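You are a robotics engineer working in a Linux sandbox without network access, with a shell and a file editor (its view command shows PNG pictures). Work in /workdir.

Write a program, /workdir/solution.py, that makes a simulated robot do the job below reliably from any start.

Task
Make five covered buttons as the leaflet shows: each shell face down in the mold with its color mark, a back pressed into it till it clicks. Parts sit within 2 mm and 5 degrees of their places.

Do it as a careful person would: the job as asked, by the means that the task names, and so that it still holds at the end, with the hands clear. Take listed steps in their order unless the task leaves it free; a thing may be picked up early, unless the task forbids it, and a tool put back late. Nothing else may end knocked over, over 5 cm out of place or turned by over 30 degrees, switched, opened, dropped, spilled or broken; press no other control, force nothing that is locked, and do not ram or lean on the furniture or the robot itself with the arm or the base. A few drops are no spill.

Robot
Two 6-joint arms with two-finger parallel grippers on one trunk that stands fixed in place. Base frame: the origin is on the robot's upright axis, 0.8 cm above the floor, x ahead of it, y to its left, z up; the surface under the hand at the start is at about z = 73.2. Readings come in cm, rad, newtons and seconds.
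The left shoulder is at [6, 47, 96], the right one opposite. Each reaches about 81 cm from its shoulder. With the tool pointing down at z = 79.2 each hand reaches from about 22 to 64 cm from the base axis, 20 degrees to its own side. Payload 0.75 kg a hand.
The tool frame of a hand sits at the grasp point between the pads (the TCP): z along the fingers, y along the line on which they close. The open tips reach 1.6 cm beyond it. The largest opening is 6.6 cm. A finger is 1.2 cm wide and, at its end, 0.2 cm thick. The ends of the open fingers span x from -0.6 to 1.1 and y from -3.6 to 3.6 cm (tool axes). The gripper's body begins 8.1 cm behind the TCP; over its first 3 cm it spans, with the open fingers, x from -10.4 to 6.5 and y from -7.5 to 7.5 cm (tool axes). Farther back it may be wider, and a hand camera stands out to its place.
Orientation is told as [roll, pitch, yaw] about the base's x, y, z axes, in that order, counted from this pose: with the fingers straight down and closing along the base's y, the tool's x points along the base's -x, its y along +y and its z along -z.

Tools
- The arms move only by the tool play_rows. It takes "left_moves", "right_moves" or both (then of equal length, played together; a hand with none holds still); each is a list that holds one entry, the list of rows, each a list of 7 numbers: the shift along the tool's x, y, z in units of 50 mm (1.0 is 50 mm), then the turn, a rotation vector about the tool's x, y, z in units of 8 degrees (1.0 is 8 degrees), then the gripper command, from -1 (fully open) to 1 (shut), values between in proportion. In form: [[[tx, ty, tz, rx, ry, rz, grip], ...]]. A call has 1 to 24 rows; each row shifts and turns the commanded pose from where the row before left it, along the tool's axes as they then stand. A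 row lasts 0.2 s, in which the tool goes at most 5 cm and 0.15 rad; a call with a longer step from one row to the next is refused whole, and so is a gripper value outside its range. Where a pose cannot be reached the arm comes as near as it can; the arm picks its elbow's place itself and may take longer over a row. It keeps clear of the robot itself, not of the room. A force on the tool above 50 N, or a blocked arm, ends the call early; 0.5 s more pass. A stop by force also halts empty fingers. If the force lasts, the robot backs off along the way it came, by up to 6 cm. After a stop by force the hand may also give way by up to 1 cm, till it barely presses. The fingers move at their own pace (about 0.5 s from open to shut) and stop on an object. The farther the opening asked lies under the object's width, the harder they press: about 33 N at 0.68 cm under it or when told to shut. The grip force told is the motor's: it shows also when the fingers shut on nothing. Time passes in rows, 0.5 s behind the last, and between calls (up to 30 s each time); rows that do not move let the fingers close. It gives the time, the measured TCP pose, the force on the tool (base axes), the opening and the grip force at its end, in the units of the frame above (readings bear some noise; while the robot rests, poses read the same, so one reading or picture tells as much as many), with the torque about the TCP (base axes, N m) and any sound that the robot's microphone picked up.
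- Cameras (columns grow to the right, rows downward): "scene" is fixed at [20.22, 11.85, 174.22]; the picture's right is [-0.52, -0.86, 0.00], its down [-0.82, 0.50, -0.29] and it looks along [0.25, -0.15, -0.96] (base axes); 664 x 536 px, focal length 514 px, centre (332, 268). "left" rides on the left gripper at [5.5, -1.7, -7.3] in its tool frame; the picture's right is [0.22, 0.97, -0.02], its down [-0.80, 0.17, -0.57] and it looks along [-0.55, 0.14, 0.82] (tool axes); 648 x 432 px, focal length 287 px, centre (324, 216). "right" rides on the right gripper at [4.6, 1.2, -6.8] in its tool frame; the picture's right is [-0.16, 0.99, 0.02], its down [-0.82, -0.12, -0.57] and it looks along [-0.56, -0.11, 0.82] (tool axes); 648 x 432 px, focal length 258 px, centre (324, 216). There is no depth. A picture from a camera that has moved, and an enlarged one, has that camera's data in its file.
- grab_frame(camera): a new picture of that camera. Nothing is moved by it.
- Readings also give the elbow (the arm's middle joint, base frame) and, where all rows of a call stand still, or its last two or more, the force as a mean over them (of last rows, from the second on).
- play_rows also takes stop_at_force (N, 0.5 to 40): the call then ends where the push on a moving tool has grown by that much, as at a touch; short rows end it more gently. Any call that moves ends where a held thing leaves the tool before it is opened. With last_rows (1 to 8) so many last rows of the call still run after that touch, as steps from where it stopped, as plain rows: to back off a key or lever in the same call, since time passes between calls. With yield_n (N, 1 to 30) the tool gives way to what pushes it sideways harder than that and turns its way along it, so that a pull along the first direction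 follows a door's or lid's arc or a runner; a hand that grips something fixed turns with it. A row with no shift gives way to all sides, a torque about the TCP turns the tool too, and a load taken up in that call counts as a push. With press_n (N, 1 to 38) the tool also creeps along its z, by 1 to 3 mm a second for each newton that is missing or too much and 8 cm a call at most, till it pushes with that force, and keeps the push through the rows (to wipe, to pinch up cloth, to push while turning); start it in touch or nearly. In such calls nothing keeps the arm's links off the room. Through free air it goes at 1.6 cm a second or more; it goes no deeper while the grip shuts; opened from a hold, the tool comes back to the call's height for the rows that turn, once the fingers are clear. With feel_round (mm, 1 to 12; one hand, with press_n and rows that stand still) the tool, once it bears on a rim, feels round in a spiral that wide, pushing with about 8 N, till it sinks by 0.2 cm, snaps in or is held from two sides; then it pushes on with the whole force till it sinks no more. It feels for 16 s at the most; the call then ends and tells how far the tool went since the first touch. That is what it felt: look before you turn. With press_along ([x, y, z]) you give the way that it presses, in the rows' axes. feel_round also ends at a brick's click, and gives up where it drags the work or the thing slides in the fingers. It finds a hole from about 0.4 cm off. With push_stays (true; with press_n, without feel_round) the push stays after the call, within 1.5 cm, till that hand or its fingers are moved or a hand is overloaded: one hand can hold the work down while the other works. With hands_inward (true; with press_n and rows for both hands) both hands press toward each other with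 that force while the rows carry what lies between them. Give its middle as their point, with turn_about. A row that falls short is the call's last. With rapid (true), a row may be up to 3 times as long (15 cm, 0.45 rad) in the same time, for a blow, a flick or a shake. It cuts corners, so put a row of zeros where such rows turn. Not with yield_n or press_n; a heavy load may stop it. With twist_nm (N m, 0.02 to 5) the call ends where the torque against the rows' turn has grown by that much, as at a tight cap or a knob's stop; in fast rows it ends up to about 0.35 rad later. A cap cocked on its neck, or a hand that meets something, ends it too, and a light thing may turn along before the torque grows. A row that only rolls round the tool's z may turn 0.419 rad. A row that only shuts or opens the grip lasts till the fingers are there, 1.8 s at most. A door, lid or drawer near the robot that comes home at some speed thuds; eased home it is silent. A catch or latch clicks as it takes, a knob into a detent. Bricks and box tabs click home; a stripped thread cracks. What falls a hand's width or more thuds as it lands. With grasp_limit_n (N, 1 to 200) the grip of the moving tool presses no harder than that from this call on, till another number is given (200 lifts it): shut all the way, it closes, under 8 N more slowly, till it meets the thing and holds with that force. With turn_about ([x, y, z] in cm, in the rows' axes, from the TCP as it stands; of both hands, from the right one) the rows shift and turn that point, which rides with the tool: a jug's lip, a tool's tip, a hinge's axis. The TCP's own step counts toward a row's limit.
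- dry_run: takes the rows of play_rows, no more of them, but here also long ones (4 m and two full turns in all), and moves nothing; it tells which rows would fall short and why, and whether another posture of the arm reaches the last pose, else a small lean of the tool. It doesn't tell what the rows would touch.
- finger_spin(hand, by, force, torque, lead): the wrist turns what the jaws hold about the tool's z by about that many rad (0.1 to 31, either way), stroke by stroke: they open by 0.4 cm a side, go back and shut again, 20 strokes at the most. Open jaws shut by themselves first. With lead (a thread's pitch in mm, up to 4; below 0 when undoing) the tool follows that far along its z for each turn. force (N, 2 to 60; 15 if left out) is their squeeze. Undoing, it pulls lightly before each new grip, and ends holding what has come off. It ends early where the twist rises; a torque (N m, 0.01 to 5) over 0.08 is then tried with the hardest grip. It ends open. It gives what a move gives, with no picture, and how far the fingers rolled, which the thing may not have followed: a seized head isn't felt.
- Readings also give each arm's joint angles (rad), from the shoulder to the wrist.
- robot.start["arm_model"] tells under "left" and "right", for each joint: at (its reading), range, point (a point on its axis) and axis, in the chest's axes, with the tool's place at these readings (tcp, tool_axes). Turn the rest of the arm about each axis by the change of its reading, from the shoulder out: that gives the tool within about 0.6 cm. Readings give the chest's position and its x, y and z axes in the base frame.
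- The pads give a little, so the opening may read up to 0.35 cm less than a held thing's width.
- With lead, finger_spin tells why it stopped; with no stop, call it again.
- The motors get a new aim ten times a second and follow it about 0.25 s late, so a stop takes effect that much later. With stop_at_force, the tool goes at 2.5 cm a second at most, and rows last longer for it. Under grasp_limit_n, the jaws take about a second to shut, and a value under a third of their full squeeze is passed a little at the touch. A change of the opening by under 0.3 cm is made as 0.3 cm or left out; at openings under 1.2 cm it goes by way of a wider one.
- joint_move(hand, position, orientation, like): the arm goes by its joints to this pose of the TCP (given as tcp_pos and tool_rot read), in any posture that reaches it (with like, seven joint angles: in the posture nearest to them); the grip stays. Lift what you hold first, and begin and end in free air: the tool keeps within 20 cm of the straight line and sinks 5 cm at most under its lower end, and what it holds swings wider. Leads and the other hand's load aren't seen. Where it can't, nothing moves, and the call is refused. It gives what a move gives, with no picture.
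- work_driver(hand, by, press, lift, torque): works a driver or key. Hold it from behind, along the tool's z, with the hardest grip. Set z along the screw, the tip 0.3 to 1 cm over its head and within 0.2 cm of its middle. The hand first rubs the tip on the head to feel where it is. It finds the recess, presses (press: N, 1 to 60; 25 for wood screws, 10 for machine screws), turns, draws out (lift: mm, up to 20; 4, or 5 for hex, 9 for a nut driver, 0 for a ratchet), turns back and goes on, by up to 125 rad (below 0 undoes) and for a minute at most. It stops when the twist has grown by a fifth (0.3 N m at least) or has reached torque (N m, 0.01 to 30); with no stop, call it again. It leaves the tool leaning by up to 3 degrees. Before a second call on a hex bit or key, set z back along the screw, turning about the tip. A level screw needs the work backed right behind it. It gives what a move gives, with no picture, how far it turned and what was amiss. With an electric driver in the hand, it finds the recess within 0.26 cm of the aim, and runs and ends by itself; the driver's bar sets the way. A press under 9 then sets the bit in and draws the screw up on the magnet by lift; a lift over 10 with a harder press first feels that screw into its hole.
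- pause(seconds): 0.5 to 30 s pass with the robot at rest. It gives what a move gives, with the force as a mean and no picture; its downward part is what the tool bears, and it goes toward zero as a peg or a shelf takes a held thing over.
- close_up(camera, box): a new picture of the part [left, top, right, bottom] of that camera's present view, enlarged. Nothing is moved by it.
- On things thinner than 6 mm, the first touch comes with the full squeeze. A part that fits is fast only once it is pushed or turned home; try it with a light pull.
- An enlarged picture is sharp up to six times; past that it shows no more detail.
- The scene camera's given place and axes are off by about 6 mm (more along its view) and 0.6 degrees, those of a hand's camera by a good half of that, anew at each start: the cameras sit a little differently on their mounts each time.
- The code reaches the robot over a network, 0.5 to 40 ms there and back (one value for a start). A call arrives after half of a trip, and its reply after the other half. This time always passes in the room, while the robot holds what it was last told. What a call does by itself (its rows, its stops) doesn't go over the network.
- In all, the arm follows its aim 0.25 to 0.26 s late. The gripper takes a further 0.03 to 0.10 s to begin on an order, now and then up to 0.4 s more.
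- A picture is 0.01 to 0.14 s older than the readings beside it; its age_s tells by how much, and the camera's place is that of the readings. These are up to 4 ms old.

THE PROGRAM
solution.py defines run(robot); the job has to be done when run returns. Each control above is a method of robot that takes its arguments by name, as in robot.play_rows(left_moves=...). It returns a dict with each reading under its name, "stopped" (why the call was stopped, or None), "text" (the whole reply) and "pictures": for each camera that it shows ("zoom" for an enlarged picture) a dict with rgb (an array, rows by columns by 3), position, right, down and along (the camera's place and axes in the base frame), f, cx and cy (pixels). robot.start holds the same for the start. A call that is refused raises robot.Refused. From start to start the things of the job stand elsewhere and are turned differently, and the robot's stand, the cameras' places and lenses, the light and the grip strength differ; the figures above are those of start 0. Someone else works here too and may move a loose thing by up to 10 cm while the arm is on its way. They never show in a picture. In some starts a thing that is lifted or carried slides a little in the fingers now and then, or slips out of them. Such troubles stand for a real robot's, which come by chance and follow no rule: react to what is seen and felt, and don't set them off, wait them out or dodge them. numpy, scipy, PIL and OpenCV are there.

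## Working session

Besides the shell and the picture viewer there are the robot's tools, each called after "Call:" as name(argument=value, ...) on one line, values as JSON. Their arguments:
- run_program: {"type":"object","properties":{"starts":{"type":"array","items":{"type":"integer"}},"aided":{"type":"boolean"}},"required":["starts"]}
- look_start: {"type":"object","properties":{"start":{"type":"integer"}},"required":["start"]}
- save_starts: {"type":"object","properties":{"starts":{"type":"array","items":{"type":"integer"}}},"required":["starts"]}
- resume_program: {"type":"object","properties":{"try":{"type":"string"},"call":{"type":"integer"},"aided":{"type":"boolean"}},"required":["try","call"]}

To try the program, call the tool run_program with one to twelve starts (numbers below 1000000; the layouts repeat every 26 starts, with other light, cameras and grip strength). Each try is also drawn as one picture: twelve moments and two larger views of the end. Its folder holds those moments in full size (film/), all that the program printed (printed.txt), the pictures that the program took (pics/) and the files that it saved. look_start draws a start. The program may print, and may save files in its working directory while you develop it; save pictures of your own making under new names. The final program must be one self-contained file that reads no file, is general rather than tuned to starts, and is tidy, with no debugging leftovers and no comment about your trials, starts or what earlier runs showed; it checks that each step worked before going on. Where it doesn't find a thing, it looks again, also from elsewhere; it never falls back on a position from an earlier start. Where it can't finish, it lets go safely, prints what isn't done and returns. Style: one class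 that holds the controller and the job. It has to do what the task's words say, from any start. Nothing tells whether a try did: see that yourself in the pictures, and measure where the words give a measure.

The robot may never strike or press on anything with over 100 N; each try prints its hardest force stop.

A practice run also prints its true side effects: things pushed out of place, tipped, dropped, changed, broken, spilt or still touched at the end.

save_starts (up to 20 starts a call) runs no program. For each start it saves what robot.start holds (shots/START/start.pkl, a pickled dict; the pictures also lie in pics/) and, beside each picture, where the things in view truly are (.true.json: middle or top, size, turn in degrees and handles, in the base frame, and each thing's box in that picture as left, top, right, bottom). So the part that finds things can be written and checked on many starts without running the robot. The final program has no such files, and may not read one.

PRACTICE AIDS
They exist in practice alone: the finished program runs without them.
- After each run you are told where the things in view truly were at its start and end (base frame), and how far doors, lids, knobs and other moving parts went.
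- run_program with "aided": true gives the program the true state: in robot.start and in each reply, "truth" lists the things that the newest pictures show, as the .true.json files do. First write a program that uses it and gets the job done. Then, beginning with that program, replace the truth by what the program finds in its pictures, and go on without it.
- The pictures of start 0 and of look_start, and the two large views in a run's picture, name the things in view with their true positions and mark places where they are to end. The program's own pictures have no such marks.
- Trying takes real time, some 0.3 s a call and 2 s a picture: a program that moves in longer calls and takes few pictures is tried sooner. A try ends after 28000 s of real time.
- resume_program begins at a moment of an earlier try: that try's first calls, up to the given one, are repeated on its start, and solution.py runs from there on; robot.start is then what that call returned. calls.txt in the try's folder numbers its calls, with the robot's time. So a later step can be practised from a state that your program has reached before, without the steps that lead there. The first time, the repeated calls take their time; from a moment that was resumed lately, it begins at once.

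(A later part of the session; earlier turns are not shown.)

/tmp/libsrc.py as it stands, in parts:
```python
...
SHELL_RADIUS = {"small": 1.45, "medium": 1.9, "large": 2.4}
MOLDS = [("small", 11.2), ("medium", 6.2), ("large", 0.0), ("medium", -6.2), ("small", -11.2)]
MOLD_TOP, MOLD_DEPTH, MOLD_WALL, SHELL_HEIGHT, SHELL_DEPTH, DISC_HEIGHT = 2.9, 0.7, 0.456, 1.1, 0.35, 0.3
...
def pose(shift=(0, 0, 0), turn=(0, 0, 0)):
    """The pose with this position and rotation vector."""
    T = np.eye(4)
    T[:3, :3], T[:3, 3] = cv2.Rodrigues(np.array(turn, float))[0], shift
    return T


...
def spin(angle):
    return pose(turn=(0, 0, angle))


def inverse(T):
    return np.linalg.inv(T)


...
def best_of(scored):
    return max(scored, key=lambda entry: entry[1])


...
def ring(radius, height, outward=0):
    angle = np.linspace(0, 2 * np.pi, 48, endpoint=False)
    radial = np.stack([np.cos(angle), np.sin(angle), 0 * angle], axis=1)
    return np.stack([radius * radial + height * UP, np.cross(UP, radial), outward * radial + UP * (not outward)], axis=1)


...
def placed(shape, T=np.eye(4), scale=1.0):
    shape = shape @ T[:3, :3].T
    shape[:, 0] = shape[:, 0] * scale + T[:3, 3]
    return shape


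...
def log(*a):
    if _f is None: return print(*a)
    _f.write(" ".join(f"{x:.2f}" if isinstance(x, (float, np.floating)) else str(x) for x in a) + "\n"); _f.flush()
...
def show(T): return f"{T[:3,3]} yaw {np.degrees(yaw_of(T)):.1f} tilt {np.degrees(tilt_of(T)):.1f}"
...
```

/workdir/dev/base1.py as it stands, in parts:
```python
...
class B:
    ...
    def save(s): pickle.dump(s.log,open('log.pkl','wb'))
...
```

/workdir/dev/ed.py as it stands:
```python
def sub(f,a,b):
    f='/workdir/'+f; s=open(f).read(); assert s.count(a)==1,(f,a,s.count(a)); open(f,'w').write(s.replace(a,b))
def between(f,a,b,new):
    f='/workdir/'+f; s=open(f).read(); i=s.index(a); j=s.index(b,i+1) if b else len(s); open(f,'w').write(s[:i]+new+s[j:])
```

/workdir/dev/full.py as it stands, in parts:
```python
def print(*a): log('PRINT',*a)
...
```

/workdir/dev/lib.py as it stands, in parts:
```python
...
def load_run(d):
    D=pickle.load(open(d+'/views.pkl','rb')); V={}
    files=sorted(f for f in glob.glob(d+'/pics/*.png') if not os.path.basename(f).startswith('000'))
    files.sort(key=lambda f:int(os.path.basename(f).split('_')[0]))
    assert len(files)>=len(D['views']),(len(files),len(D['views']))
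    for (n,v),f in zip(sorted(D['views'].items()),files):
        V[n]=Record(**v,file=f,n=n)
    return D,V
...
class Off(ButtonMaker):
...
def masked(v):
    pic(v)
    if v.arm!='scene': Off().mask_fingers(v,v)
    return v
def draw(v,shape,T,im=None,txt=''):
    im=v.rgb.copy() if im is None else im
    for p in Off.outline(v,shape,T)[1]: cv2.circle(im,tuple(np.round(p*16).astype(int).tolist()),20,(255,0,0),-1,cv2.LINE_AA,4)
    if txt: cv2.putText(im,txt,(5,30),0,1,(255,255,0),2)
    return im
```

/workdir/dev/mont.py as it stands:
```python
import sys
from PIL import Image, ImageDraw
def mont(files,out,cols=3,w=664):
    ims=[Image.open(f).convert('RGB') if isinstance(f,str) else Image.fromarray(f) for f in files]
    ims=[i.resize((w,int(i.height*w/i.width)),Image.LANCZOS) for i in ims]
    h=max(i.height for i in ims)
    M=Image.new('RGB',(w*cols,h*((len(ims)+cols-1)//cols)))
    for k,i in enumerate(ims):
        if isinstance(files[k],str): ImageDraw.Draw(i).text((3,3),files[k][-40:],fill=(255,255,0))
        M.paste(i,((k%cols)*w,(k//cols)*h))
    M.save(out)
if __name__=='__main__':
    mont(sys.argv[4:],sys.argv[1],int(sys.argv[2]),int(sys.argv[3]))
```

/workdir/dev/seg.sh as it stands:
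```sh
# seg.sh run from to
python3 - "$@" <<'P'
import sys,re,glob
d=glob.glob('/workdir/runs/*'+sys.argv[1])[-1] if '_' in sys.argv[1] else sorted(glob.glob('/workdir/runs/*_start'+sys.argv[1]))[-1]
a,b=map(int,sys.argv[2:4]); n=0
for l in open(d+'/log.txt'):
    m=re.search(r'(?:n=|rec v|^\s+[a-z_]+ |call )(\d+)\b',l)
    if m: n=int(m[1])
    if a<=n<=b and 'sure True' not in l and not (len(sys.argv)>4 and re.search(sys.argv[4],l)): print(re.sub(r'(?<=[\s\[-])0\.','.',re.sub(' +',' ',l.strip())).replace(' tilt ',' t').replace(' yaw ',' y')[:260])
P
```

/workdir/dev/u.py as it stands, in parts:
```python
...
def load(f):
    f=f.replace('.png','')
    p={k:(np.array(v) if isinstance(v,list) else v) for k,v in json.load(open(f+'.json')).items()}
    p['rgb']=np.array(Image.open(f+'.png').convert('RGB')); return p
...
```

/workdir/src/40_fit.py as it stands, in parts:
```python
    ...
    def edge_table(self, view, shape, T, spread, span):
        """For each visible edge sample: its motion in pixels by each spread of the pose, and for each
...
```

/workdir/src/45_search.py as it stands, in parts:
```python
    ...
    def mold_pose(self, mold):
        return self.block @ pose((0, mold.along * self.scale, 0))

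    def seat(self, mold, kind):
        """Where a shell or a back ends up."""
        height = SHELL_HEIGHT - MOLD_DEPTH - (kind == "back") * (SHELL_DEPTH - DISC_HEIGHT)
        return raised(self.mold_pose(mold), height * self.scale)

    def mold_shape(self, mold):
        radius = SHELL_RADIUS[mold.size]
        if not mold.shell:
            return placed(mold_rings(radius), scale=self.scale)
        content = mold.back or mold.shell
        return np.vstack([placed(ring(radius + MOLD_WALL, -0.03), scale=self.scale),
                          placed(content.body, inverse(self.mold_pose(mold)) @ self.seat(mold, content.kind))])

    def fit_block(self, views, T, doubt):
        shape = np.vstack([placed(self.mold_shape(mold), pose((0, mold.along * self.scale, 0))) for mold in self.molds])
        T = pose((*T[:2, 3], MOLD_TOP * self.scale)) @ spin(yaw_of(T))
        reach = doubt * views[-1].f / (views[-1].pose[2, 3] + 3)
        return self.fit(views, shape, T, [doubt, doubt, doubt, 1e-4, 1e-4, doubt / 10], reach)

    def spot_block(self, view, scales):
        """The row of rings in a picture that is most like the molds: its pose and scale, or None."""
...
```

Call:
run_program(starts=[105,117,15,17,19,21], aided=true)

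```text
start 105: the program ran to its end; ended at 438 s after 445 calls; force stops 0; side effects: none; picture: runs/027_start105/film.png
truly, at the start (base frame, cm): mold block middle [48.9, -3.1, 75.6], turned -100.0 degrees; button shell middle [59.6, 23.8, 76.3], turned -100.0 degrees; button shell middle [49.4, 17.3, 76.3], turned -100.0 degrees; button shell middle [67.2, 17.4, 76.3], turned -100.0 degrees; button shell middle [50.8, 25.3, 76.3], turned -100.0 degrees; button shell middle [58.2, 15.7, 76.3], turned -100.0 degrees; small button back middle [37.3, -33.4, 75.7], turned 42.0 degrees; medium button back middle [40.7, -35.6, 75.7], turned 55.0 degrees; large button back middle [56.0, -38.1, 75.7], turned 73.0 degrees; medium button back middle [40.1, -21.4, 75.7], turned 86.0 degrees; small button back middle [39.5, -25.3, 75.7], turned 129.0 degrees; shell board middle [58.9, 22.0, 74.9], turned -100.0 degrees; backs board middle [49.3, -30.1, 74.6], turned -99.0 degrees
truly, at the end (base frame, cm): mold block middle [48.9, -3.1, 75.6], turned -100.0 degrees; button shell middle [51.7, 7.8, 76.9], turned -115.0 degrees; button shell middle [50.7, 2.8, 76.9], turned -103.0 degrees; button shell middle [49.7, -3.2, 76.9], turned -135.0 degrees; button shell middle [48.6, -9.4, 76.9], turned -142.0 degrees; button shell middle [47.7, -14.4, 76.9], turned -170.0 degrees; small button back middle [47.7, -14.4, 77.7], turned 80.0 degrees; medium button back middle [48.6, -9.4, 77.7], turned 81.0 degrees; large button back middle [49.7, -3.2, 77.7], turned 80.0 degrees; medium button back middle [50.7, 2.8, 77.7], turned -100.0 degrees; small button back middle [51.7, 7.8, 77.7], turned -100.0 degrees; backs board middle [49.3, -30.1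, 74.6], turned -99.0 degrees; shell board middle [58.9, 22.0, 74.9], turned -100.0 degrees; button leaflet middle [80.3, -10.8, 87.3], turned -102.0 degrees; folded yellow t-shirt middle [62.4, 50.9, 77.2], turned -99.0 degrees; folded yellow t-shirt middle [63.5, 51.1, 75.1], turned -101.0 degrees

start 117: the program ran to its end; ended at 492 s after 482 calls; force stops 0; side effects: none; picture: runs/027_start117/film.png
truly, at the start (base frame, cm): mold block middle [48.3, 1.0, 75.3], turned -82.0 degrees; button shell middle [50.1, 29.9, 76.0], turned -82.0 degrees; button shell middle [43.2, 20.6, 76.0], turned -82.0 degrees; button shell middle [58.5, 26.1, 76.0], turned -82.0 degrees; button shell middle [42.1, 28.7, 76.0], turned -82.0 degrees; button shell middle [51.3, 21.7, 76.0], turned -82.0 degrees; small button back middle [49.1, -33.1, 75.5], turned 48.0 degrees; medium button back middle [59.0, -33.6, 75.5], turned 43.0 degrees; large button back middle [64.9, -20.5, 75.5], turned -97.0 degrees; medium button back middle [42.6, -19.4, 74.5], turned 117.0 degrees; small button back middle [71.4, -24.2, 74.5], turned -172.0 degrees; shell board middle [50.0, 28.0, 74.7], turned -82.0 degrees; backs board middle [57.5, -24.5, 74.4], turned -82.0 degrees
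truly, at the end (base frame, cm): mold block middle [48.3, 1.0, 75.3], turned -82.0 degrees; button shell middle [47.4, 12.4, 76.7], turned -99.0 degrees; button shell middle [48.3, 7.3, 76.7], turned -79.0 degrees; button shell middle [49.1, 1.1, 76.7], turned -113.0 degrees; button shell middle [49.9, -5.2, 76.7], turned -9.0 degrees; button shell middle [50.7, -10.1, 76.7], turned -130.0 degrees; small button back middle [50.7, -10.1, 77.5], turned 97.0 degrees; medium button back middle [49.9, -5.2, 77.5], turned 97.0 degrees; large button back middle [49.1, 1.1, 77.5], turned -78.0 degrees; medium button back middle [48.3, 7.3, 77.5], turned 99.0 degrees; small button back middle [47.4, 12.4, 77.5], turned -79.0 degrees; backs board middle [57.5, -24.5, 74.4], turned -82.0 degrees; shell board middle [50.0, 28.0, 74.7], turned -82.0 degrees; button leaflet middle [79.3, 2.9, 87.9], turned -86.0 degrees; folded yellow t-shirt middle [44.4, 56.5, 77.0], turned -81.0 degrees; folded yellow t-shirt middle [45.4, 57.0, 74.9], turned -83.0 degrees

start 15: the program ran to its end; ended at 711 s after 622 calls; force stops 0; side effects: none; picture: runs/027_start15/film.png
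truly, at the start (base frame, cm): mold block middle [55.4, 4.1, 74.9], turned -86.0 degrees; button shell middle [59.1, 32.8, 75.7], turned -86.0 degrees; button shell middle [50.9, 24.1, 75.7], turned -86.0 degrees; button shell middle [68.0, 28.7, 75.7], turned -86.0 degrees; button shell middle [50.5, 32.9, 75.7], turned -91.0 degrees; button shell middle [59.7, 24.8, 75.7], turned -86.0 degrees; small button back middle [48.5, -14.4, 74.1], turned 166.0 degrees; medium button back middle [54.3, -29.4, 75.1], turned 178.0 degrees; large button back middle [66.0, -30.2, 75.1], turned 56.0 degrees; medium button back middle [55.8, -16.0, 75.1], turned -76.0 degrees; small button back middle [53.4, -25.6, 75.1], turned 134.0 degrees; shell board middle [58.8, 31.0, 74.4], turned -86.0 degrees
truly, at the end (base frame, cm): mold block middle [55.2, 3.9, 74.9], turned -86.0 degrees; button shell middle [55.2, 14.4, 76.1], turned -98.0 degrees; button shell middle [55.6, 9.8, 76.1], turned -73.0 degrees; button shell middle [55.9, 4.0, 76.1], turned -101.0 degrees; button shell middle [56.3, -1.8, 76.1], turned 155.0 degrees; button shell middle [56.7, -6.4, 76.1], turned 176.0 degrees; small button back middle [55.2, 14.4, 76.9], turned -81.0 degrees; medium button back middle [56.3, -1.8, 76.9], turned 93.0 degrees; large button back middle [55.9, 4.0, 76.9], turned 96.0 degrees; medium button back middle [55.6, 9.8, 76.9], turned -87.0 degrees; small button back middle [56.7, -6.4, 76.9], turned 94.0 degrees; shell board middle [58.8, 31.0, 74.4], turned -86.0 degrees; backs board middle [63.9, -21.2, 74.0], turned -86.0 degrees; button leaflet middle [89.8, 9.3, 86.1], turned -87.0 degrees

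start 17: the program ran to its end; ended at 446 s after 448 calls; force stops 0; side effects: none; picture: runs/027_start17/film.png
truly, at the start (base frame, cm): mold block middle [46.8, 0.9, 74.6], turned -85.0 degrees; button shell middle [50.2, 29.5, 75.3], turned -85.0 degrees; button shell middle [42.3, 21.3, 75.3], turned -85.0 degrees; button shell middle [58.7, 25.8, 75.3], turned -85.0 degrees; button shell middle [41.6, 28.8, 75.3], turned -85.0 degrees; button shell middle [50.8, 22.0, 75.3], turned -85.0 degrees; small button back middle [44.8, -32.7, 74.8], turned -113.0 degrees; medium button back middle [67.3, -13.8, 73.8], turned -9.0 degrees; large button back middle [57.6, -30.8, 74.8], turned -163.0 degrees; medium button back middle [45.8, -20.2, 74.8], turned -70.0 degrees; small button back middle [43.1, -24.9, 74.8], turned 81.0 degrees; shell board middle [49.9, 27.8, 74.0], turned -85.0 degrees; backs board middle [54.2, -24.6, 73.7], turned -80.0 degrees; button leaflet middle [78.3, 8.3, 85.5], turned -84.0 degrees
truly, at the end (base frame, cm): mold block middle [46.8, 0.9, 74.6], turned -85.0 degrees; button shell middle [46.6, 12.1, 75.9], turned -108.0 degrees; button shell middle [47.0, 7.1, 75.9], turned -85.0 degrees; button shell middle [47.6, 1.0, 75.9], turned -118.0 degrees; button shell middle [48.2, -5.1, 75.9], turned -1.0 degrees; button shell middle [48.7, -10.1, 75.9], turned -140.0 degrees; small button back middle [48.7, -10.1, 76.8], turned -85.0 degrees; medium button back middle [48.2, -5.1, 76.8], turned 94.0 degrees; large button back middle [47.6, 1.0, 76.8], turned -86.0 degrees; medium button back middle [47.0, 7.1, 76.8], turned -85.0 degrees; small button back middle [46.6, 12.1, 76.8], turned 95.0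 degrees; backs board middle [54.2, -24.6, 73.7], turned -80.0 degrees; shell board middle [49.9, 27.8, 74.0], turned -85.0 degrees; button leaflet middle [78.3, 8.3, 85.5], turned -84.0 degrees; folded yellow t-shirt middle [45.8, 56.6, 76.3], turned -84.0 degrees; folded yellow t-shirt middle [46.8, 57.1, 74.2], turned -86.0 degrees

start 19: the program ran to its end; ended at 296 s after 171 calls; force stops 0; side effects: none; picture: runs/027_start19/film.png
truly, at the start (base frame, cm): mold block middle [43.5, 8.4, 74.7], turned -81.0 degrees; button shell middle [44.9, 37.3, 75.4], turned -81.0 degrees; button shell middle [38.4, 27.8, 75.4], turned -81.0 degrees; button shell middle [53.2, 33.5, 75.4], turned -81.0 degrees; button shell middle [37.1, 36.1, 75.4], turned -81.0 degrees; button shell middle [46.2, 29.1, 75.4], turned -81.0 degrees; small button back middle [50.8, -24.5, 74.9], turned -19.0 degrees; medium button back middle [52.5, -11.0, 74.9], turned -56.0 degrees; large button back middle [59.1, -21.4, 74.9], turned 172.0 degrees; medium button back middle [42.4, -14.4, 74.9], turned 76.0 degrees; small button back middle [66.5, -13.3, 73.9], turned -155.0 degrees; backs board middle [53.0, -17.0, 73.8], turned -81.0 degrees; shell board middle [44.8, 35.4, 74.1], turned -81.0 degrees
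truly, at the end (base frame, cm): mold block middle [43.5, 8.4, 74.7], turned -81.0 degrees; button shell middle [44.9, 37.3, 75.4], turned -81.0 degrees; button shell middle [53.2, 33.5, 75.4], turned -81.0 degrees; button shell middle [37.1, 36.1, 75.4], turned -81.0 degrees; button shell middle [46.2, 29.1, 75.4], turned -81.0 degrees; small button back middle [50.8, -24.5, 74.9], turned -19.0 degrees; medium button back middle [52.5, -11.0, 74.9], turned -56.0 degrees; large button back middle [59.1, -21.4, 74.9], turned 172.0 degrees; medium button back middle [42.4, -14.4, 74.9], turned 76.0 degrees; small button back middle [66.5, -13.3, 73.9], turned -155.0 degrees; shell board middle [44.8, 35.4, 74.1], turned -81.0 degrees; backs board middle [53.0, -17.0, 73.8], turned -81.0 degrees; napkin middle [82.8, -28.6, 75.6], its own corners [[75.3, -30.9, 73.4], [79.3, -20.6, 73.4], [81.1, -28.0, 81.2], [85.7, -40.6, 73.4]], 23% lying open

start 21: the program ran to its end; ended at 693 s after 631 calls; force stops 0; side effects: none; picture: runs/027_start21/film.png
truly, at the start (base frame, cm): mold block middle [55.6, -3.4, 76.3], turned -82.0 degrees; button shell middle [57.4, 25.5, 77.0], turned -82.0 degrees; button shell middle [50.8, 16.3, 77.0], turned -82.0 degrees; button shell middle [65.5, 21.7, 77.0], turned -82.0 degrees; button shell middle [49.6, 24.4, 77.0], turned -82.0 degrees; button shell middle [58.6, 17.4, 77.0], turned -82.0 degrees; small button back middle [55.8, -28.5, 76.4], turned -106.0 degrees; medium button back middle [72.7, -36.9, 76.4], turned 29.0 degrees; large button back middle [55.6, -36.1, 76.4], turned -67.0 degrees; medium button back middle [65.0, -38.6, 76.4], turned -81.0 degrees; small button back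 middle [56.0, -20.1, 76.4], turned 94.0 degrees; shell board middle [57.3, 23.7, 75.7], turned -82.0 degrees
truly, at the end (base frame, cm): mold block middle [55.7, -3.4, 76.3], turned -82.0 degrees; button shell middle [54.9, 7.2, 77.5], turned -85.0 degrees; button shell middle [55.6, 2.5, 77.5], turned -49.0 degrees; button shell middle [56.3, -3.3, 77.5], turned -93.0 degrees; button shell middle [57.2, -9.1, 77.5], turned -155.0 degrees; button shell middle [57.9, -13.7, 77.5], turned -134.0 degrees; small button back middle [57.9, -13.7, 78.3], turned -83.0 degrees; medium button back middle [57.2, -9.1, 78.3], turned 94.0 degrees; large button back middle [56.3, -3.3, 78.3], turned 67.0 degrees; medium button back middle [55.6, 2.5, 78.3], turned 99.0 degrees; small button back middle [54.9, 7.2, 78.3], turned 99.0 degrees; backs board middle [66.1, -29.3, 75.4], turned -88.0 degrees; shell board middle [57.3, 23.7, 75.7], turned -82.0 degrees; button leaflet middle [87.3, 3.4, 87.7], turned -78.0 degrees; folded yellow t-shirt middle [51.7, 52.2, 78.0], turned -81.0 degrees; folded yellow t-shirt middle [52.7, 52.7, 75.9], turned -83.0 degrees
```

```bash
cd /workdir; python3 dev/sum.py runs/027_*
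```

```text
== runs/027_start105 | 32 11.2s scan scan l2p15 | 75 -11.2s l6p15> r2p5 | 130 11.2b scan r7p-0> l2p20 | 201 -11.2b r1p5 | 234 6.2s l2p20 | 264 -6.2s l6p5> r2p10 
 321 6.2b r4p40 S[-0.09, -0.15, 0.06] -90.7 t0.0 | 357 -6.2b r1p10 | 384 0.0s l3p35 | 415 0.0b r2p20 
 END 1.0076 [[28.2, 9.1, 2.9]] [(True, True), (True, True), (True, True), (True, True), (True, True)]
== runs/027_start117 | 32 11.2s scan l2p5 | 66 -11.2s l6p5> r2p10 
 127 11.2b scan r10p40> l1p5 S[-0.08, 0.08, 0.12] 93.2 t0.0 | 203 -11.2b r1p10 | 242 6.2s l2p10 | 276 -6.2s l4p35 | 308 6.2b r6p-0> l1p10 | 374 -6.2b r2p20 | 413 0.0s l2p20 
 444 0.0b r8p35k14 S[0.03, -0.1, 0.06] 94.5 t0.0 
 END 1.0115 [[28.3, 9.1, 2.9]] [(True, True), (True, True), (True, True), (True, True), (True, True)]
== runs/027_start15 | 75 11.2s scan l1p10 | 113 -11.2s l7p10> r3p25 
 166 11.2b scan r6p5> l1p15 S[0.01, 0.01, 0.05] 94.6 t0.0 
 238 -11.2b r34p15> r34p15> r28p30E | 308 6.2s l2p20 | 343 -6.2s l5p35 
 374 6.2b r9p15> [a medium back is not where it was] scan r13p20k14> l2p20 
 450 -6.2b r36p15> r31p40E S[-0.23, -0.09, -0.01] -92.0 t0.0 
 526 0.0s l2p30 S[-0.12, -0.13, -0.04] -0.8 t0.0 | 559 0.0b r11p20> l5p35 
 END 0.9312 [[26.1, 8.4, 2.7]] [(True, True), (True, True), (True, True), (True, True), (True, True)]
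== runs/027_start17 | 32 11.2s scan scan l1p5 | 72 -11.2s l6p5> r2p10 | 127 11.2b scan r6p5> l1p5 | 192 -11.2b r1p10 | 229 6.2s l2p10 | 260 -6.2s l4p35 | 289 6.2b r6p5> HT0.47/2 l1p5 | 345 -6.2b r10p45k14 | 376 0.0s l2p20 ? | 408 0.0b r4p25 HT0.28/1 
 END 0.9967 [[27.9, 9.0, 2.9]] [(True, True), (True, True), (True, True), (True, True), (True, True)]
== runs/027_start19 
 <run_path>.Mishap: the mold block is not to be found 
 END 1.0892 [[25.9, 8.3, 2.7]] [(False, False), (False, False), (False, False), (False, False), (False, False)]
== runs/027_start21 | 42 11.2s scan scan l2p20 | 86 -11.2s l6p15> r2p15 
 151 11.2b scan scan r8p10> [the fingers missed a small back] r8p10> l2p25 | 247 -11.2b r4p25 | 284 6.2s l3p30 | 315 -6.2s l6p5> r2p20 
 374 6.2b r14p15k14> [the fingers missed a medium back] r14p20k14> l4p35 
 452 -6.2b r45p35 S[-0.11, -0.09, 0.02] 85.1 t0.0 
 522 0.0s l6p40 S[-0.26, -0.22, 0.16] 29.0 t8.5 r5p35 
 595 0.0b r46p35 S[-0.05, -0.0, 0.02] -121.2 t0.0 
 END 0.9443 [[26.5, 8.5, 2.7]] [(True, True), (True, True), (True, True), (True, True), (True, True)]
```

```bash
cd /workdir && grep -v 'look' runs/027_start19/log.txt | head -150 | awk '/fit_block/{c++; if(c%12!=0 && c%12!=3) next} {print}' | sed 's/  */ /g' | cut -c1-140 | head -36; echo; grep -v 'sure True' runs/027_start15/log.txt | head -130 | awk '/fit_block/{c++; if(c%12!=0) next} {print}' | sed 's/  */ /g' | cut -c1-140 | head -24
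```

```text
 calibrate_fingers 12 right * -> 0.98
 calibrate_fingers 22 left * -> 0.95
find_block n=22 t=30 cpu=2
 spot_block 24 v24 (0.93 1.00 1.07) -> ([45.53 2.53 2.7 ] yaw 0.0 tilt 0.0 0.92)
 spot_block 27 v27 (0.92) -> ([45.51 2.53 2.68] yaw 0.0 tilt 0.0 0.92)
 fit_block 28 (v27) 0.50 -> ([45.41 2.44 2.32] yaw -0.4 tilt 0.0 0.59)
 fit_block 28 (v27 v28) 0.10 -> ([45.23 2.4 2.62] yaw -0.4 tilt 0.0 0.52)
 colour [ 0.78 -0.19 -0.59]
 colour [ 0.48 0.34 -0.81]
 colour [ 0.06 -0.74 0.67]
 spot_block 31 v31 (0.91) -> ([45.51 2.56 2.63] yaw 0.0 tilt 0.0 0.93)
 fit_block 32 (v31) 0.50 -> ([45.37 2.65 3.12] yaw -0.0 tilt 0.0 0.68)
 fit_block 32 (v31 v32) 0.10 -> ([45.51 2.55 2.68] yaw -0.0 tilt 0.0 0.69)
 colour [-0.52 0.81 -0.29]
 colour [-0.57 -0.22 0.79]
 colour [ 0.78 -0.19 -0.59]
 spot_block 34 v34 (0.93 1.00 1.07) -> ([45.52 2.58 2.7 ] yaw 0.3 tilt 0.0 0.92)
 spot_block 37 v37 (0.92) -> ([45.54 2.52 2.68] yaw 0.3 tilt 0.0 0.92)
 fit_block 38 (v37) 0.50 -> ([45.38 2.43 2.37] yaw -0.4 tilt 0.0 0.59)
 fit_block 38 (v37 v38) 0.10 -> ([45.23 2.4 2.63] yaw -0.4 tilt 0.0 0.53)
 colour [ 0.78 -0.17 -0.61]
 colour [ 0.45 0.37 -0.82]
 colour [ 0.05 -0.73 0.68]
 spot_block 41 v41 (0.91) -> ([45.54 2.54 2.63] yaw 0.0 tilt 0.0 0.93)
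 fit_block 42 (v41) 0.50 -> ([45.38 2.64 3.1 ] yaw 0.0 tilt 0.0 0.71)
 fit_block 42 (v41 v42) 0.10 -> ([45.52 2.54 2.68] yaw 0.0 tilt 0.0 0.68)
 colour [-0.51 0.81 -0.3 ]
 colour [-0.58 -0.21 0.79]
 colour [ 0.79 -0.2 -0.59]
 spot_block 45 v45 (0.93 1.00 1.07) -> ([45.53 2.53 2.7 ] yaw 0.0 tilt 0.0 0.93)
 spot_block 48 v48 (0.93) -> ([45.54 2.59 2.69] yaw 0.0 tilt 0.0 0.93)
 fit_block 49 (v48) 0.50 -> ([45.55 2.55 2.62] yaw -0.1 tilt 0.0 0.69)
 fit_block 49 (v48 v49) 0.10 -> ([45.52 2.57 2.68] yaw -0.0 tilt 0.0 0.69)
 colour [-0.5 0.81 -0.3 ]
 colour [-0.57 -0.22 0.79]
 colour [ 0.78 -0.19 -0.59]

 calibrate_fingers 12 right * -> 0.99
 calibrate_fingers 22 left * -> 0.96
find_block n=22 t=30 cpu=2
 spot_block 24 v24 (0.93 1.00 1.07) -> ([55.72 -0.01 2.7 ] yaw 0.5 tilt 0.0 0.93)
 spot_block 27 v27 (0.93) -> ([55.75 -2.53 2.7 ] yaw 0.0 tilt 0.0 0.93)
 fit_block 28 (v27 v28) 0.10 -> ([55.39 -2.66 2.63] yaw -0.1 tilt 0.0 0.51)
 colour [ 0.72 -0.02 -0.7 ]
 colour [ 0.41 0.41 -0.82]
 colour [-0. -0.71 0.71]
 spot_block 31 v31 (0.91) -> ([55.76 0.05 2.64] yaw 0.0 tilt 0.0 0.93)
 fit_block 32 (v31 v32) 0.10 -> ([55.7 0.02 2.7 ] yaw -0.0 tilt 0.0 0.73)
 colour [-0.53 0.8 -0.28]
 colour [-0.62 -0.16 0.77]
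 colour [ 0.76 -0.13 -0.63]
 spot_block 34 v34 (0.93 1.00 1.07) -> ([55.69 -0.08 2.7 ] yaw 0.5 tilt 0.0 0.92)
 spot_block 37 v37 (0.92) -> ([55.74 -2.53 2.68] yaw 0.0 tilt 0.0 0.93)
 fit_block 38 (v37 v38) 0.10 -> ([55.39 -2.66 2.63] yaw -0.1 tilt 0.0 0.52)
 colour [ 0.7 0.01 -0.71]
 colour [ 0.41 0.4 -0.82]
 colour [-0.01 -0.7 0.71]
 spot_block 41 v41 (0.91) -> ([55.69 0.01 2.64] yaw 0.0 tilt 0.0 0.93)
 fit_block 42 (v41 v42) 0.10 -> ([55.68 0.02 2.7 ] yaw 0.0 tilt 0.0 0.72)
 colour [-0.51 0.81 -0.3 ]
 colour [-0.61 -0.17 0.78]
```

```bash
cd /workdir/dev && cat > t_blk.py <<'E'
from lib import *
def mk(scale):
    o=Off(scale); o.molds=[Record(size=size, along=along, mark=None, shell=None, back=None) for size, along in MOLDS]; return o
def bshape(o): return np.vstack([placed(o.mold_shape(mold), pose((0, mold.along * o.scale, 0))) for mold in o.molds])
if sys.argv[0]=='t_blk.py':
    D,V=load_run('../runs/027_start19'); v=masked(V[28]); w=masked(V[27]); ims=[]
    for s,T in ((.905,pose((45.23,2.4,2.62))@spin(np.radians(-.4))),(.925,pose((45.51,2.55,2.68)))):
        o=mk(s); F,sh=o.fit_block([w,v],T,.03); print(show(F),sh,o.fit_block([w],T,.03)[1]); ims.append(draw(v,bshape(o),F))
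    Image.fromarray(np.hstack(ims)).resize((1944,648),Image.LANCZOS).save('/tmp/m.png')
E
python3 t_blk.py
```

```text
[45.23  2.41  2.63] yaw -0.3 tilt 0.0 0.5254157609830761 0.5804937294663333
[45.53  2.53  2.69] yaw 0.0 tilt 0.0 0.631274680911772 0.6075352101565235
```

View /tmp/m.png

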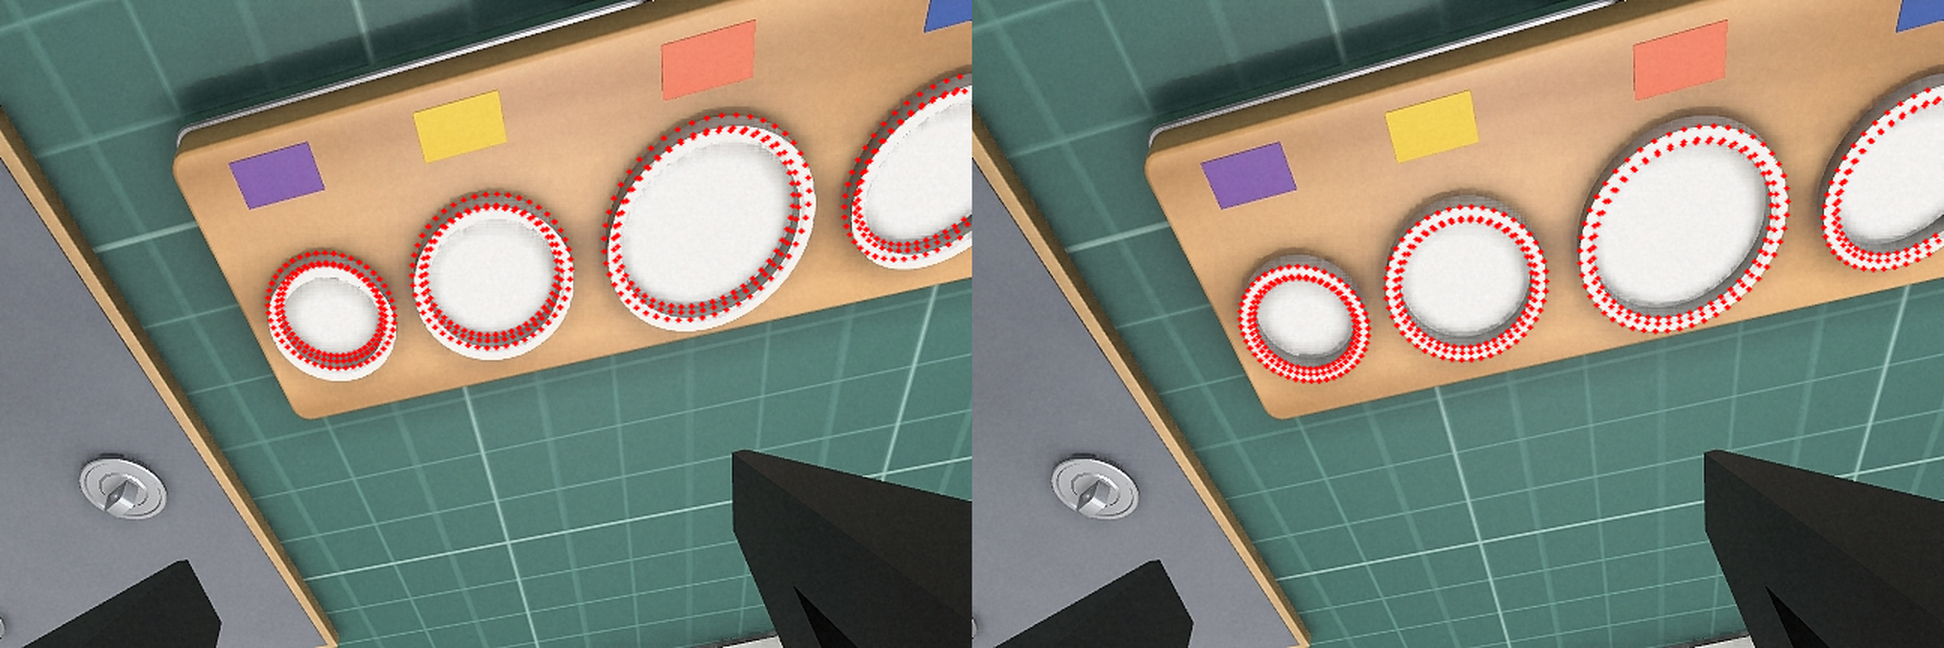

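```bash
cd /workdir/dev && cat > t_blk2.py <<'E'
from t_blk import *
import re
def cases():
    for d in sorted(glob.glob('../runs/02[27]_*')):
        L=open(d+'/log.txt').read(); D,V=load_run(d); sc=float(re.search(r'END \S+ \[\[([\d.]+)',L)[1])/28.0
        if 'start19' not in d: sc=float(re.search(r'END (\S+)',L)[1])
        seen=set()
        for m in list(re.finditer(r'fit_block \d+ \(v(\d+) v(\d+)\) 0.10 -> \(\[(.*?)\] yaw (\S+)',L))[::-1]:
            if m[1] in seen: continue
            seen.add(m[1])
            if int(m[1])<45: yield d,sc,masked(V[int(m[1])]),masked(V[int(m[2])])
if sys.argv[0]=='t_blk2.py':
    R=np.arange(-.12,.125,.03); H=np.arange(-.85,-.44,.05); A={1:0,-1:0}; c=0
    for d,sc,w,v in cases():
        o=mk(sc); o.base=np.eye(4); r=o.spot_block(w,[sc])
        if not r: continue
        T,s=best_of(o.fit_block([w,v],r[0],.08) for _ in range(2))
        if s<.6: continue
        c+=1
        for way,r0 in ((1,MOLD_WALL),(-1,.058)):
            M=np.zeros((len(H),len(R)))
            for i,h in enumerate(H):
                for j,dr in enumerate(R):
                    shape=np.vstack([placed(ring(SHELL_RADIUS[m.size]+r0+dr,h,way),pose((0,m.along*sc,0)),sc) for m in o.molds])
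                    _,pl,st=o.edge_table(v,shape,T,np.ones(6),5); M[i,j]=np.mean(st[:,5]/(1+(pl[:,5]/.8)**4))
            A[way]=A[way]+M
    for way in A: print(c,R); [print(f'{h:.2f}',row/c) for h,row in zip(H,A[way])]
E
python3 t_blk2.py
```

```text
27 [-0.12 -0.09 -0.06 -0.03  0.    0.03  0.06  0.09  0.12]
-0.85 [0.37 0.43 0.36 0.21 0.12 0.16 0.3  0.48 0.49]
-0.80 [0.28 0.42 0.46 0.32 0.13 0.09 0.18 0.4  0.57]
-0.75 [0.19 0.29 0.49 0.46 0.21 0.08 0.08 0.24 0.53]
-0.70 [0.17 0.17 0.35 0.57 0.38 0.13 0.05 0.11 0.34]
-0.65 [0.19 0.13 0.16 0.45 0.59 0.26 0.08 0.05 0.17]
-0.60 [0.24 0.15 0.09 0.21 0.57 0.5  0.18 0.06 0.09]
-0.55 [0.29 0.2  0.1  0.08 0.34 0.58 0.36 0.12 0.07]
-0.50 [0.32 0.26 0.14 0.06 0.14 0.46 0.51 0.25 0.1 ]
-0.45 [0.35 0.3  0.18 0.08 0.08 0.27 0.49 0.39 0.19]
27 [-0.12 -0.09 -0.06 -0.03  0.    0.03  0.06  0.09  0.12]
-0.85 [0.33 0.3  0.27 0.27 0.31 0.4  0.45 0.39 0.27]
-0.80 [0.34 0.29 0.26 0.29 0.39 0.48 0.41 0.28 0.2 ]
-0.75 [0.34 0.26 0.25 0.37 0.51 0.44 0.27 0.19 0.18]
-0.70 [0.3  0.23 0.32 0.52 0.49 0.25 0.16 0.18 0.2 ]
-0.65 [0.24 0.27 0.47 0.54 0.29 0.11 0.15 0.2  0.24]
-0.60 [0.25 0.38 0.54 0.39 0.11 0.09 0.18 0.25 0.27]
-0.55 [0.31 0.47 0.45 0.2  0.05 0.11 0.23 0.29 0.3 ]
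-0.50 [0.37 0.44 0.31 0.09 0.05 0.16 0.29 0.33 0.33]
-0.45 [0.38 0.36 0.19 0.06 0.08 0.21 0.34 0.37 0.38]
```

```bash
cd /workdir && cat > /tmp/e.py <<'E'
import sys; sys.path.insert(0,'/workdir/dev')
from ed import *
between('src/12_shapes.py','def mold_rings','def shell_rings','''def mold_outside(radius):
    return np.vstack([ring(radius + MOLD_WALL, -0.03), ring(radius + MOLD_WALL, -0.63, 1)])


def mold_inside(radius):
    return np.vstack([ring(radius + 0.178, 0), ring(radius + 0.058, -0.12), ring(radius + 0.045, -MOLD_DEPTH, -1)])


''')
between('src/45_search.py','    def mold_shape','    def fit_block','''    def mold_shape(self, mold):
        radius, content = SHELL_RADIUS[mold.size], mold.back or mold.shell
        inside = placed(mold_inside(radius), scale=self.scale)
        if content:
            inside = placed(content.body, inverse(self.mold_pose(mold)) @ self.seat(mold, content.kind))
        return np.vstack([placed(mold_outside(radius), scale=self.scale), inside])

''')
E
python3 /tmp/e.py; cd dev; cat > t_blk3.py <<'E'
from t_blk2 import *
last=None
for d,sc,view,close in cases():
    o=mk(1); o.base=np.eye(4); r=o.spot_block(view,[.93,1,1.07])
    if d!=last: print('\n',d[8:],f'{sc:.3f}',end=': '); last=d
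    if not r: print('none',end=' '); continue
    T,o.scale=r; eye=view.pose[:3,3]
    for views, doubt in (([view], 0.5), ([view], 0.3), ([view, close], 0.2), ([view, close], 0.1)):
        T, share = best_of(o.fit_block(views, T, doubt) for _ in range(3))
        growth = eye[2] / (eye[2] - T[2, 3] + MOLD_TOP * o.scale)
        T, o.scale = pose((growth - 1) * (T[:3, 3] - eye)) @ T, o.scale * growth
    print(f'{o.scale:.3f}({share:.2f})',end=' ')
E
python3 t_blk3.py; sh seg.sh 15 374 405 'fit_block' | cut -c1-160 | head -20;  sh seg.sh 21 160 190 'fit_block|rec' | cut -c1-160; sh seg.sh 21 374 400 'fit_block|rec' | cut -c1-160;  sh seg.sh 21 452 560 'fit_block|rec' | cut -c1-160
```

```text
 022_start0 0.997: 0.997(0.71) 0.997(0.65) 
 022_start29 1.004: 1.004(0.71) 1.004(0.61) 
 022_start3 1.005: 1.005(0.71) 1.005(0.73) 
 022_start59 0.934: 0.934(0.72) 0.934(0.60) 0.934(0.71) 0.934(0.60) 
 022_start68 1.051: 1.050(0.73) 1.051(0.71) 
 022_start8 1.016: 1.016(0.71) 1.016(0.71) 
 027_start105 1.008: 1.008(0.76) 1.007(0.69) 
 027_start117 1.012: 1.012(0.68) 1.011(0.67) 
 027_start15 0.931: 0.930(0.70) 0.932(0.62) 0.931(0.69) 0.932(0.60) 
 027_start17 0.997: 0.996(0.73) 0.997(0.74) 
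 027_start19 0.925: 0.925(0.66) 0.925(0.63) 0.925(0.67) 0.925(0.64) 
 027_start21 0.944: 0.945(0.75) 0.943(0.70) 0.995(0.22) 0.943(0.67) rec v374 medium shell 1 ([55.69 -8.31 3.07] y-89.7 t.3 .78) true [56.03 -6.08] d3.5 y140 t0
SEATED medium shell mold-6.2 [-.01 -.02 .01] y-119.6 t.0
complete n=374 t=445 cpu=81 mold6.2 back
take n=374 t=445 cpu=81 medium back mold6.2
route 374 medium back mold6.2 -> plan(right 8.6 w0.5 pitch15 skew0 z0.35 rest=True)
rec v380 medium back 1 ([ 53.81 -22.46 1.45] y99.7 t.4 .00)
rec v380 medium back 49 ([ 53.75 -22.57 1.42] y56.0 t1.0 .00)
rec v384 medium back 1 ([ 53.78 -22.7 1.11] y-114.2 t.5 .00)
rec v384 medium back 49 ([ 53.96 -22.84 1.65] y.0 t.7 .00)
PRINT Trying again: a medium back is not where it was
scan n=385 t=465 cpu=86 right back
rec v387 medium back 1 ([ 59.62 -30.48 1.35] y99.0 t.3 .73) true [ 60.05 -28.25] d3.0 y-81 t0
colour [-.82 .41 .41]
take n=387 t=465 cpu=88 medium back mold6.2
route 387 medium back mold6.2 -> plan(right 13.1 w0.5 pitch20 skew14 z0.39 rest=True)
rec v391 medium back 1 ([ 59.7 -30.56 1.29] y-81.4 t.2 .77) true [ 60.05 -28.25] d3.0 y-81 t0
settle 395 2 [ .01 -.01 -.28] Fz -4.30
settle 400 5 [ .07 -.03 -.04] Fz -3.70
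grip 401 .35 32.00
set_down n=401 t=483 cpu=90 right .
colour [ .64 .12 -.76]
scan n=163 t=218 cpu=74 right back
colour [ .7 .01 -.71]
take n=168 t=218 cpu=91 small back mold11.2
route 168 small back mold11.2 -> plan(right 7.5 w0.5 pitch10 skew0 z0.32 rest=True)
settle 176 2 [-.06 .03 -.27] Fz -4.00
settle 186 10 [-.1 -.08 -.24] Fz -4.10
grip 187 2.40 .00
PRINT Trying again: the fingers missed a small back
take n=188 t=256 cpu=93 small back mold11.2
route 188 small back mold11.2 -> plan(right 7.5 w0.5 pitch10 skew0 z0.32 rest=True)
SEATED medium shell mold-6.2 [-.01 -.06 .03] y-45.1 t.0
complete n=374 t=427 cpu=106 mold6.2 back
take n=374 t=427 cpu=106 medium back mold6.2
route 374 medium back mold6.2 -> plan(right 14.3 w0.5 pitch15 skew14 z0.35 rest=True)
settle 385 4 [.08 .07 .13] Fz -5.00
settle 395 10 [-.1 -.04 -.3 ] Fz -3.60
grip 396 2.40 .00
PRINT Trying again: the fingers missed a medium back
take n=397 t=452 cpu=108 medium back mold6.2
route 397 medium back mold6.2 -> plan(right 14.5 w0.5 pitch20 skew14 z0.39 rest=True)
SEATED medium back mold6.2 [-. -.01 .03] y-89.5 t.0
complete n=452 t=506 cpu=113 mold-6.2 back
take n=452 t=506 cpu=113 medium back mold-6.2
route 452 medium back mold-6.2 -> plan(right 45.0 w0.5 pitch35 skew0 z0.48 rest=False)
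settle 461 2 [.15 .01 .02] Fz .60
settle 464 3 [ .08 .07 -.11] Fz -3.10
grip 465 .37 21.40
press_back n=465 t=527 cpu=119 right mold-6.2
held 470 True [.63 .63 .63] [ .08 -.02 -.1 ] [ . -. -.] [ 55.25 -18.88 5.04] y88.8 t1.7 true [ 54.77 -19.08] d3.0 y89 t2
settle 477 5 [-.03 .03 .02] Fz -3.80
press 478 [ .04 -.04 .32] [-17.9, -10.4, 10.7]
settle 478 1 [ .04 -.04 .07] Fz 10.70
press 479 [ .03 -.11 .2 ] [-17.8, -11.0, 16.5]
press 480 [-. -.14 .17] [7.4, .9, 18.5]
press 481 [-.01 -.15 .17] [-17.4, -10.6, 22.0]
press 482 [-.02 -.15 .14] [-7.8, -6.2, 27.5]
press 483 [-.03 -.16 .12] [8.6, .8, 31.0]
press 484 [-.05 -.17 .1 ] [-7.7, -5.5, 33.4]
press 485 [-.05 -.18 .09] [8.7, 3.1, 37.9]
press 486 [-.01 . .13] [-17.4, -8.7, 8.6]
press 492 [-.14 -.02 .15] [-16.7, -6.7, 7.8]
settle 496 10 [-.03 -.03 -.22] Fz -6.30
press 497 [-.05 -.02 .16] [-16.8, -9.9, 8.5]
settle 498 2 [-.1 -.02 -.05] Fz .40
press 500 [-.1 -.04 .14] [-3.6, -2.5, 6.1]
press 501 [-.16 -.1 .12] [11.4, 4.9, 9.8]
press 502 [-.17 -.09 .11] [3.5, 1.4, 13.5]
press 503 [-.17 -.11 .11] [-.7, -1.6, 20.1]
press 504 [-.19 -.14 .12] [-11.3, -5.0, 21.4]
press 505 [-.19 -.18 .11] [12.8, 4.8, 26.1]
press 506 [-.18 -.19 .1 ] [-5.6, -2.5, 31.2]
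press 507 [-.16 -.2 .06] [19.5, 9.8, 36.9]
press 508 [-.17 -.21 .06] [17.3, 8.1, 38.9]
settle 511 2 [-.05 .02 -.13] Fz -1.50
press 512 [-.01 -.02 .03] [-6.9, -3.1, 6.2]
settle 513 2 [-.02 -.03 -.22] Fz .00
!! call 515 None ['heard: snap']
press 515 [-.11 -.17 -.12] [17.9, 8.3, 5.7]
press 516 [-.14 -.18 -.12] [16.0, 6.1, 8.3]
grip 518 1.67 .00
SEATED medium back mold-6.2 [-.11 -.09 .02] y85.1 t.0
complete n=522 t=584 cpu=120 mold0.0 shell
take n=522 t=584 cpu=120 large shell mold0.0
route 522 large shell mold0.0 -> plan(left 6.5 w4.5 pitch40 skew0 z-.15 rest=False)
settle 532 2 [.12 .04 .01] Fz 2.90
settle 536 4 [-.08 . -.11] Fz -7.10
grip 537 4.44 22.10
seat_shell n=537 t=600 cpu=121 left mold0.0
held 543 True [.76 .76 .76] [-.05 . -.11] [ 1. 1. -.] [ 55.9 -12.86 7.01] y15.3 t1.7 true [ 55.45 -13.12] d4.5 y-93 t1
settle 549 4 [-.04 -.06 .03] Fz -5.20
settle 551 2 [-.05 -. .07] Fz 3.30
grip 552 5.70 .00
SEATED large shell mold0.0 [-.26 -.22 .16] y29.0 t8.5
take n=557 t=616 cpu=123 large shell mold0.0
route 557 large shell mold0.0 -> plan(right 5.1 w4.5 pitch35 skew0 z-.19 rest=False)
```

```bash
cd /workdir && cat > dev/steps.py <<'E'
import pickle,glob,sys,numpy as np
np.set_printoptions(precision=1,suppress=True,linewidth=170)
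for n,a,st in pickle.load(open(f'/workdir/runs/{sys.argv[1]}/steps.pkl','rb')):
    if n in map(int,sys.argv[2].split(',')):
        J=st[0][3]; print(n,a,J[2], st[0][0])
        for s in st: print('  dq',np.round((s[0]-st[0][0])*1e3).astype(int),'lead',np.round((s[1]-s[0])*1e3).astype(int),f'{J[2]@(s[1]-s[0])/J[2,1]*1e3:.0f}','miss mm',10*(st[0][2]+J@(s[0]-st[0][0])))
E
python3 dev/steps.py 027_start21 174,176,385,486
```

```text
174 (0.12, 0.25) [  0.  -57.  -29.2   2.8  -0.8  -0. ] [ 0.4  0.9  1.   0.2  1.2 -1.3]
  dq [0 0 0 0 0 0] lead [ 4  0 -2 18 -6  4] -2 miss mm [-1.7 -4.2 -2.8]
  dq [ 0  0  3 14 -6  7] lead [  4 -24  -4  19  -7  -3] -27 miss mm [-1.8 -1.6 -3. ]
  dq [  0   0   1  20 -12   6] lead [  4 -31  -3  18  -5  -2] -33 miss mm [-0.6  0.3 -2.7]
176 (0.1, 0.08) [  0.  -57.3 -29.4   3.1  -1.   -0. ] [ 0.4  0.9  1.   0.2  1.2 -1.3]
  dq [0 0 0 0 0 0] lead [  4 -31  -3  18  -5  -2] -33 miss mm [-0.6  0.3  7.3]
  dq [  0  12  11   1 -17   0] lead [  4   5 -13  16   1  -2] -3 miss mm [-2.3 -0.2 -2.3]
  dq [  1  13   8  -1 -16   2] lead [  3 -20 -11  16  -6  -4] -26 miss mm [-2.2 -0.1 -2.3]
  dq [  1  13   8  -4 -19   1] lead [  3 -25 -11  18  -9  -3] -32 miss mm [-1.4 -0.6 -2.4]
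  dq [  1  12   7  -4 -23   1] lead [  3 -30 -10  19  -7  -3] -36 miss mm [ 0.  -0.3 -1.7]
  dq [  1  13   7  -4 -23   1] lead [  3 -34  -9  20  -5  -4] -40 miss mm [ 0.  -0.2 -1.7]
  dq [  1   7   7  -4 -24   1] lead [  2 -33 -10  21  -3  -3] -39 miss mm [1.  0.4 1.4]
  dq [  1  15   5  -2 -23   0] lead [ 3  4 -7 18 -2 -3] -1 miss mm [ 0.1  0.3 -2.4]
  dq [  2  15   4  -3 -19   3] lead [  2 -22  -7  17  -2  -6] -26 miss mm [-0.8  0.3 -2.4]
  dq [  1  15   3  -4 -16   4] lead [  2 -28  -6  17  -5  -6] -32 miss mm [-1.1 -0.2 -2.4]
  dq [  1  16   2  -6 -14   3] lead [  3 -34  -4  19  -8  -5] -37 miss mm [-0.9 -0.8 -2.4]
385 (0.1, 0.08) [  0.  -60.2 -30.5  -5.1  -0.7  -0. ] [ 0.2  1.1  0.6 -0.3  1.4  1.4]
  dq [0 0 0 0 0 0] lead [ -3 -43   7   5 -15   4] -39 miss mm [ 0.8  0.7 11.3]
  dq [ -1  18  12  -7 -17   2] lead [-2 -3 -5  9 -8  2] -4 miss mm [-1.7 -0.9 -2.7]
  dq [  0  16  17  -6 -27   3] lead [ -3 -23 -10  11  -2   1] -27 miss mm [-0.6 -0.3 -2.9]
  dq [  0  17  15  -5 -26   6] lead [ -2 -30  -8  12  -2  -3] -33 miss mm [-0.5 -0.3 -2.9]
  dq [  0  13  18  -6 -23   5] lead [ -3 -32 -10  13  -4  -2] -37 miss mm [-1.1 -0.4 -1.5]
  dq [  0   2  29  -4 -34   4] lead [ -3 -25 -22  12   4   0] -35 miss mm [0.4 0.3 1.9]
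  dq [ -1  13  22  -4 -32   4] lead [ -2   5 -15  11   0  -1] -1 miss mm [-0.5 -0.3 -2.8]
  dq [ -1  16   8  -4 -30   5] lead [ -2 -24  -1  11  -1  -2] -23 miss mm [ 2.1 -0.  -0.7]
  dq [-1 18 -7  1 -7  4] lead [ -1 -29  14   8 -16   0] -21 miss mm [0.6 0.3 2.3]
  dq [ -2  24  -1   1 -12   1] lead [ -1  -6   8   7 -12   2] -1 miss mm [-0.9  0.1 -2.8]
  dq [ -2  24   1  -1 -13  -2] lead [ -1 -31   7   8 -11   6] -27 miss mm [-0.9 -0.4 -3. ]
486 (0.05, 0.15) [  0.  -63.3 -33.4  11.6  -1.7  -0. ] [ 0.4  1.2  0.6  0.7  1.2 -1.4]
  dq [0 0 0 0 0 0] lead [  6  -2   9   7 -16 -11] 1 miss mm [-0.1  0.  -4.7]
  dq [ 1 -6  9 -5 -7 -8] lead [  5 -26   0  10  -5  -3] -28 miss mm [ 0.1 -0.3 -4.3]
  dq [  2  -6   7 -10  -5  -3] lead [  4 -34   3  15  -2  -7] -36 miss mm [ 0.1 -0.4 -4.1]
  dq [  2  -5   5 -10  -2  -6] lead [  4 -42   5  16  -1  -5] -42 miss mm [-0.2 -0.5 -3.9]
  dq [ 1 -8  4 -8  7 -3] lead [  5 -46   5  16  -7  -7] -46 miss mm [-1.3 -0.6 -1.9]
  dq [  2 -12   2 -10  10   0] lead [  5 -46   8  19 -14 -10] -46 miss mm [-0.8 -0.3  1.2]
  dq [  1  -5   8  -1   1 -10] lead [ 6 -2  1 13 -9  0] -3 miss mm [-1.4 -0.2 -4.5]
  dq [ 0 -5  8 -1  1 -8] lead [  6 -27   2  12 -10  -2] -29 miss mm [-1.3 -0.4 -4.5]
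  dq [  0  -8  13  -1  -4 -10] lead [  6 -32  -4  12  -5   0] -36 miss mm [-1.  -0.5 -4.3]
  dq [ 0 -6 10 -1  0 -5] lead [  6 -40   0  13  -9  -6] -43 miss mm [-1.2 -0.6 -4.1]
  dq [  1 -12  15  -2  -6  -4] lead [  6 -42  -5  15  -4  -7] -47 miss mm [-0.3 -0.3 -2.2]
```

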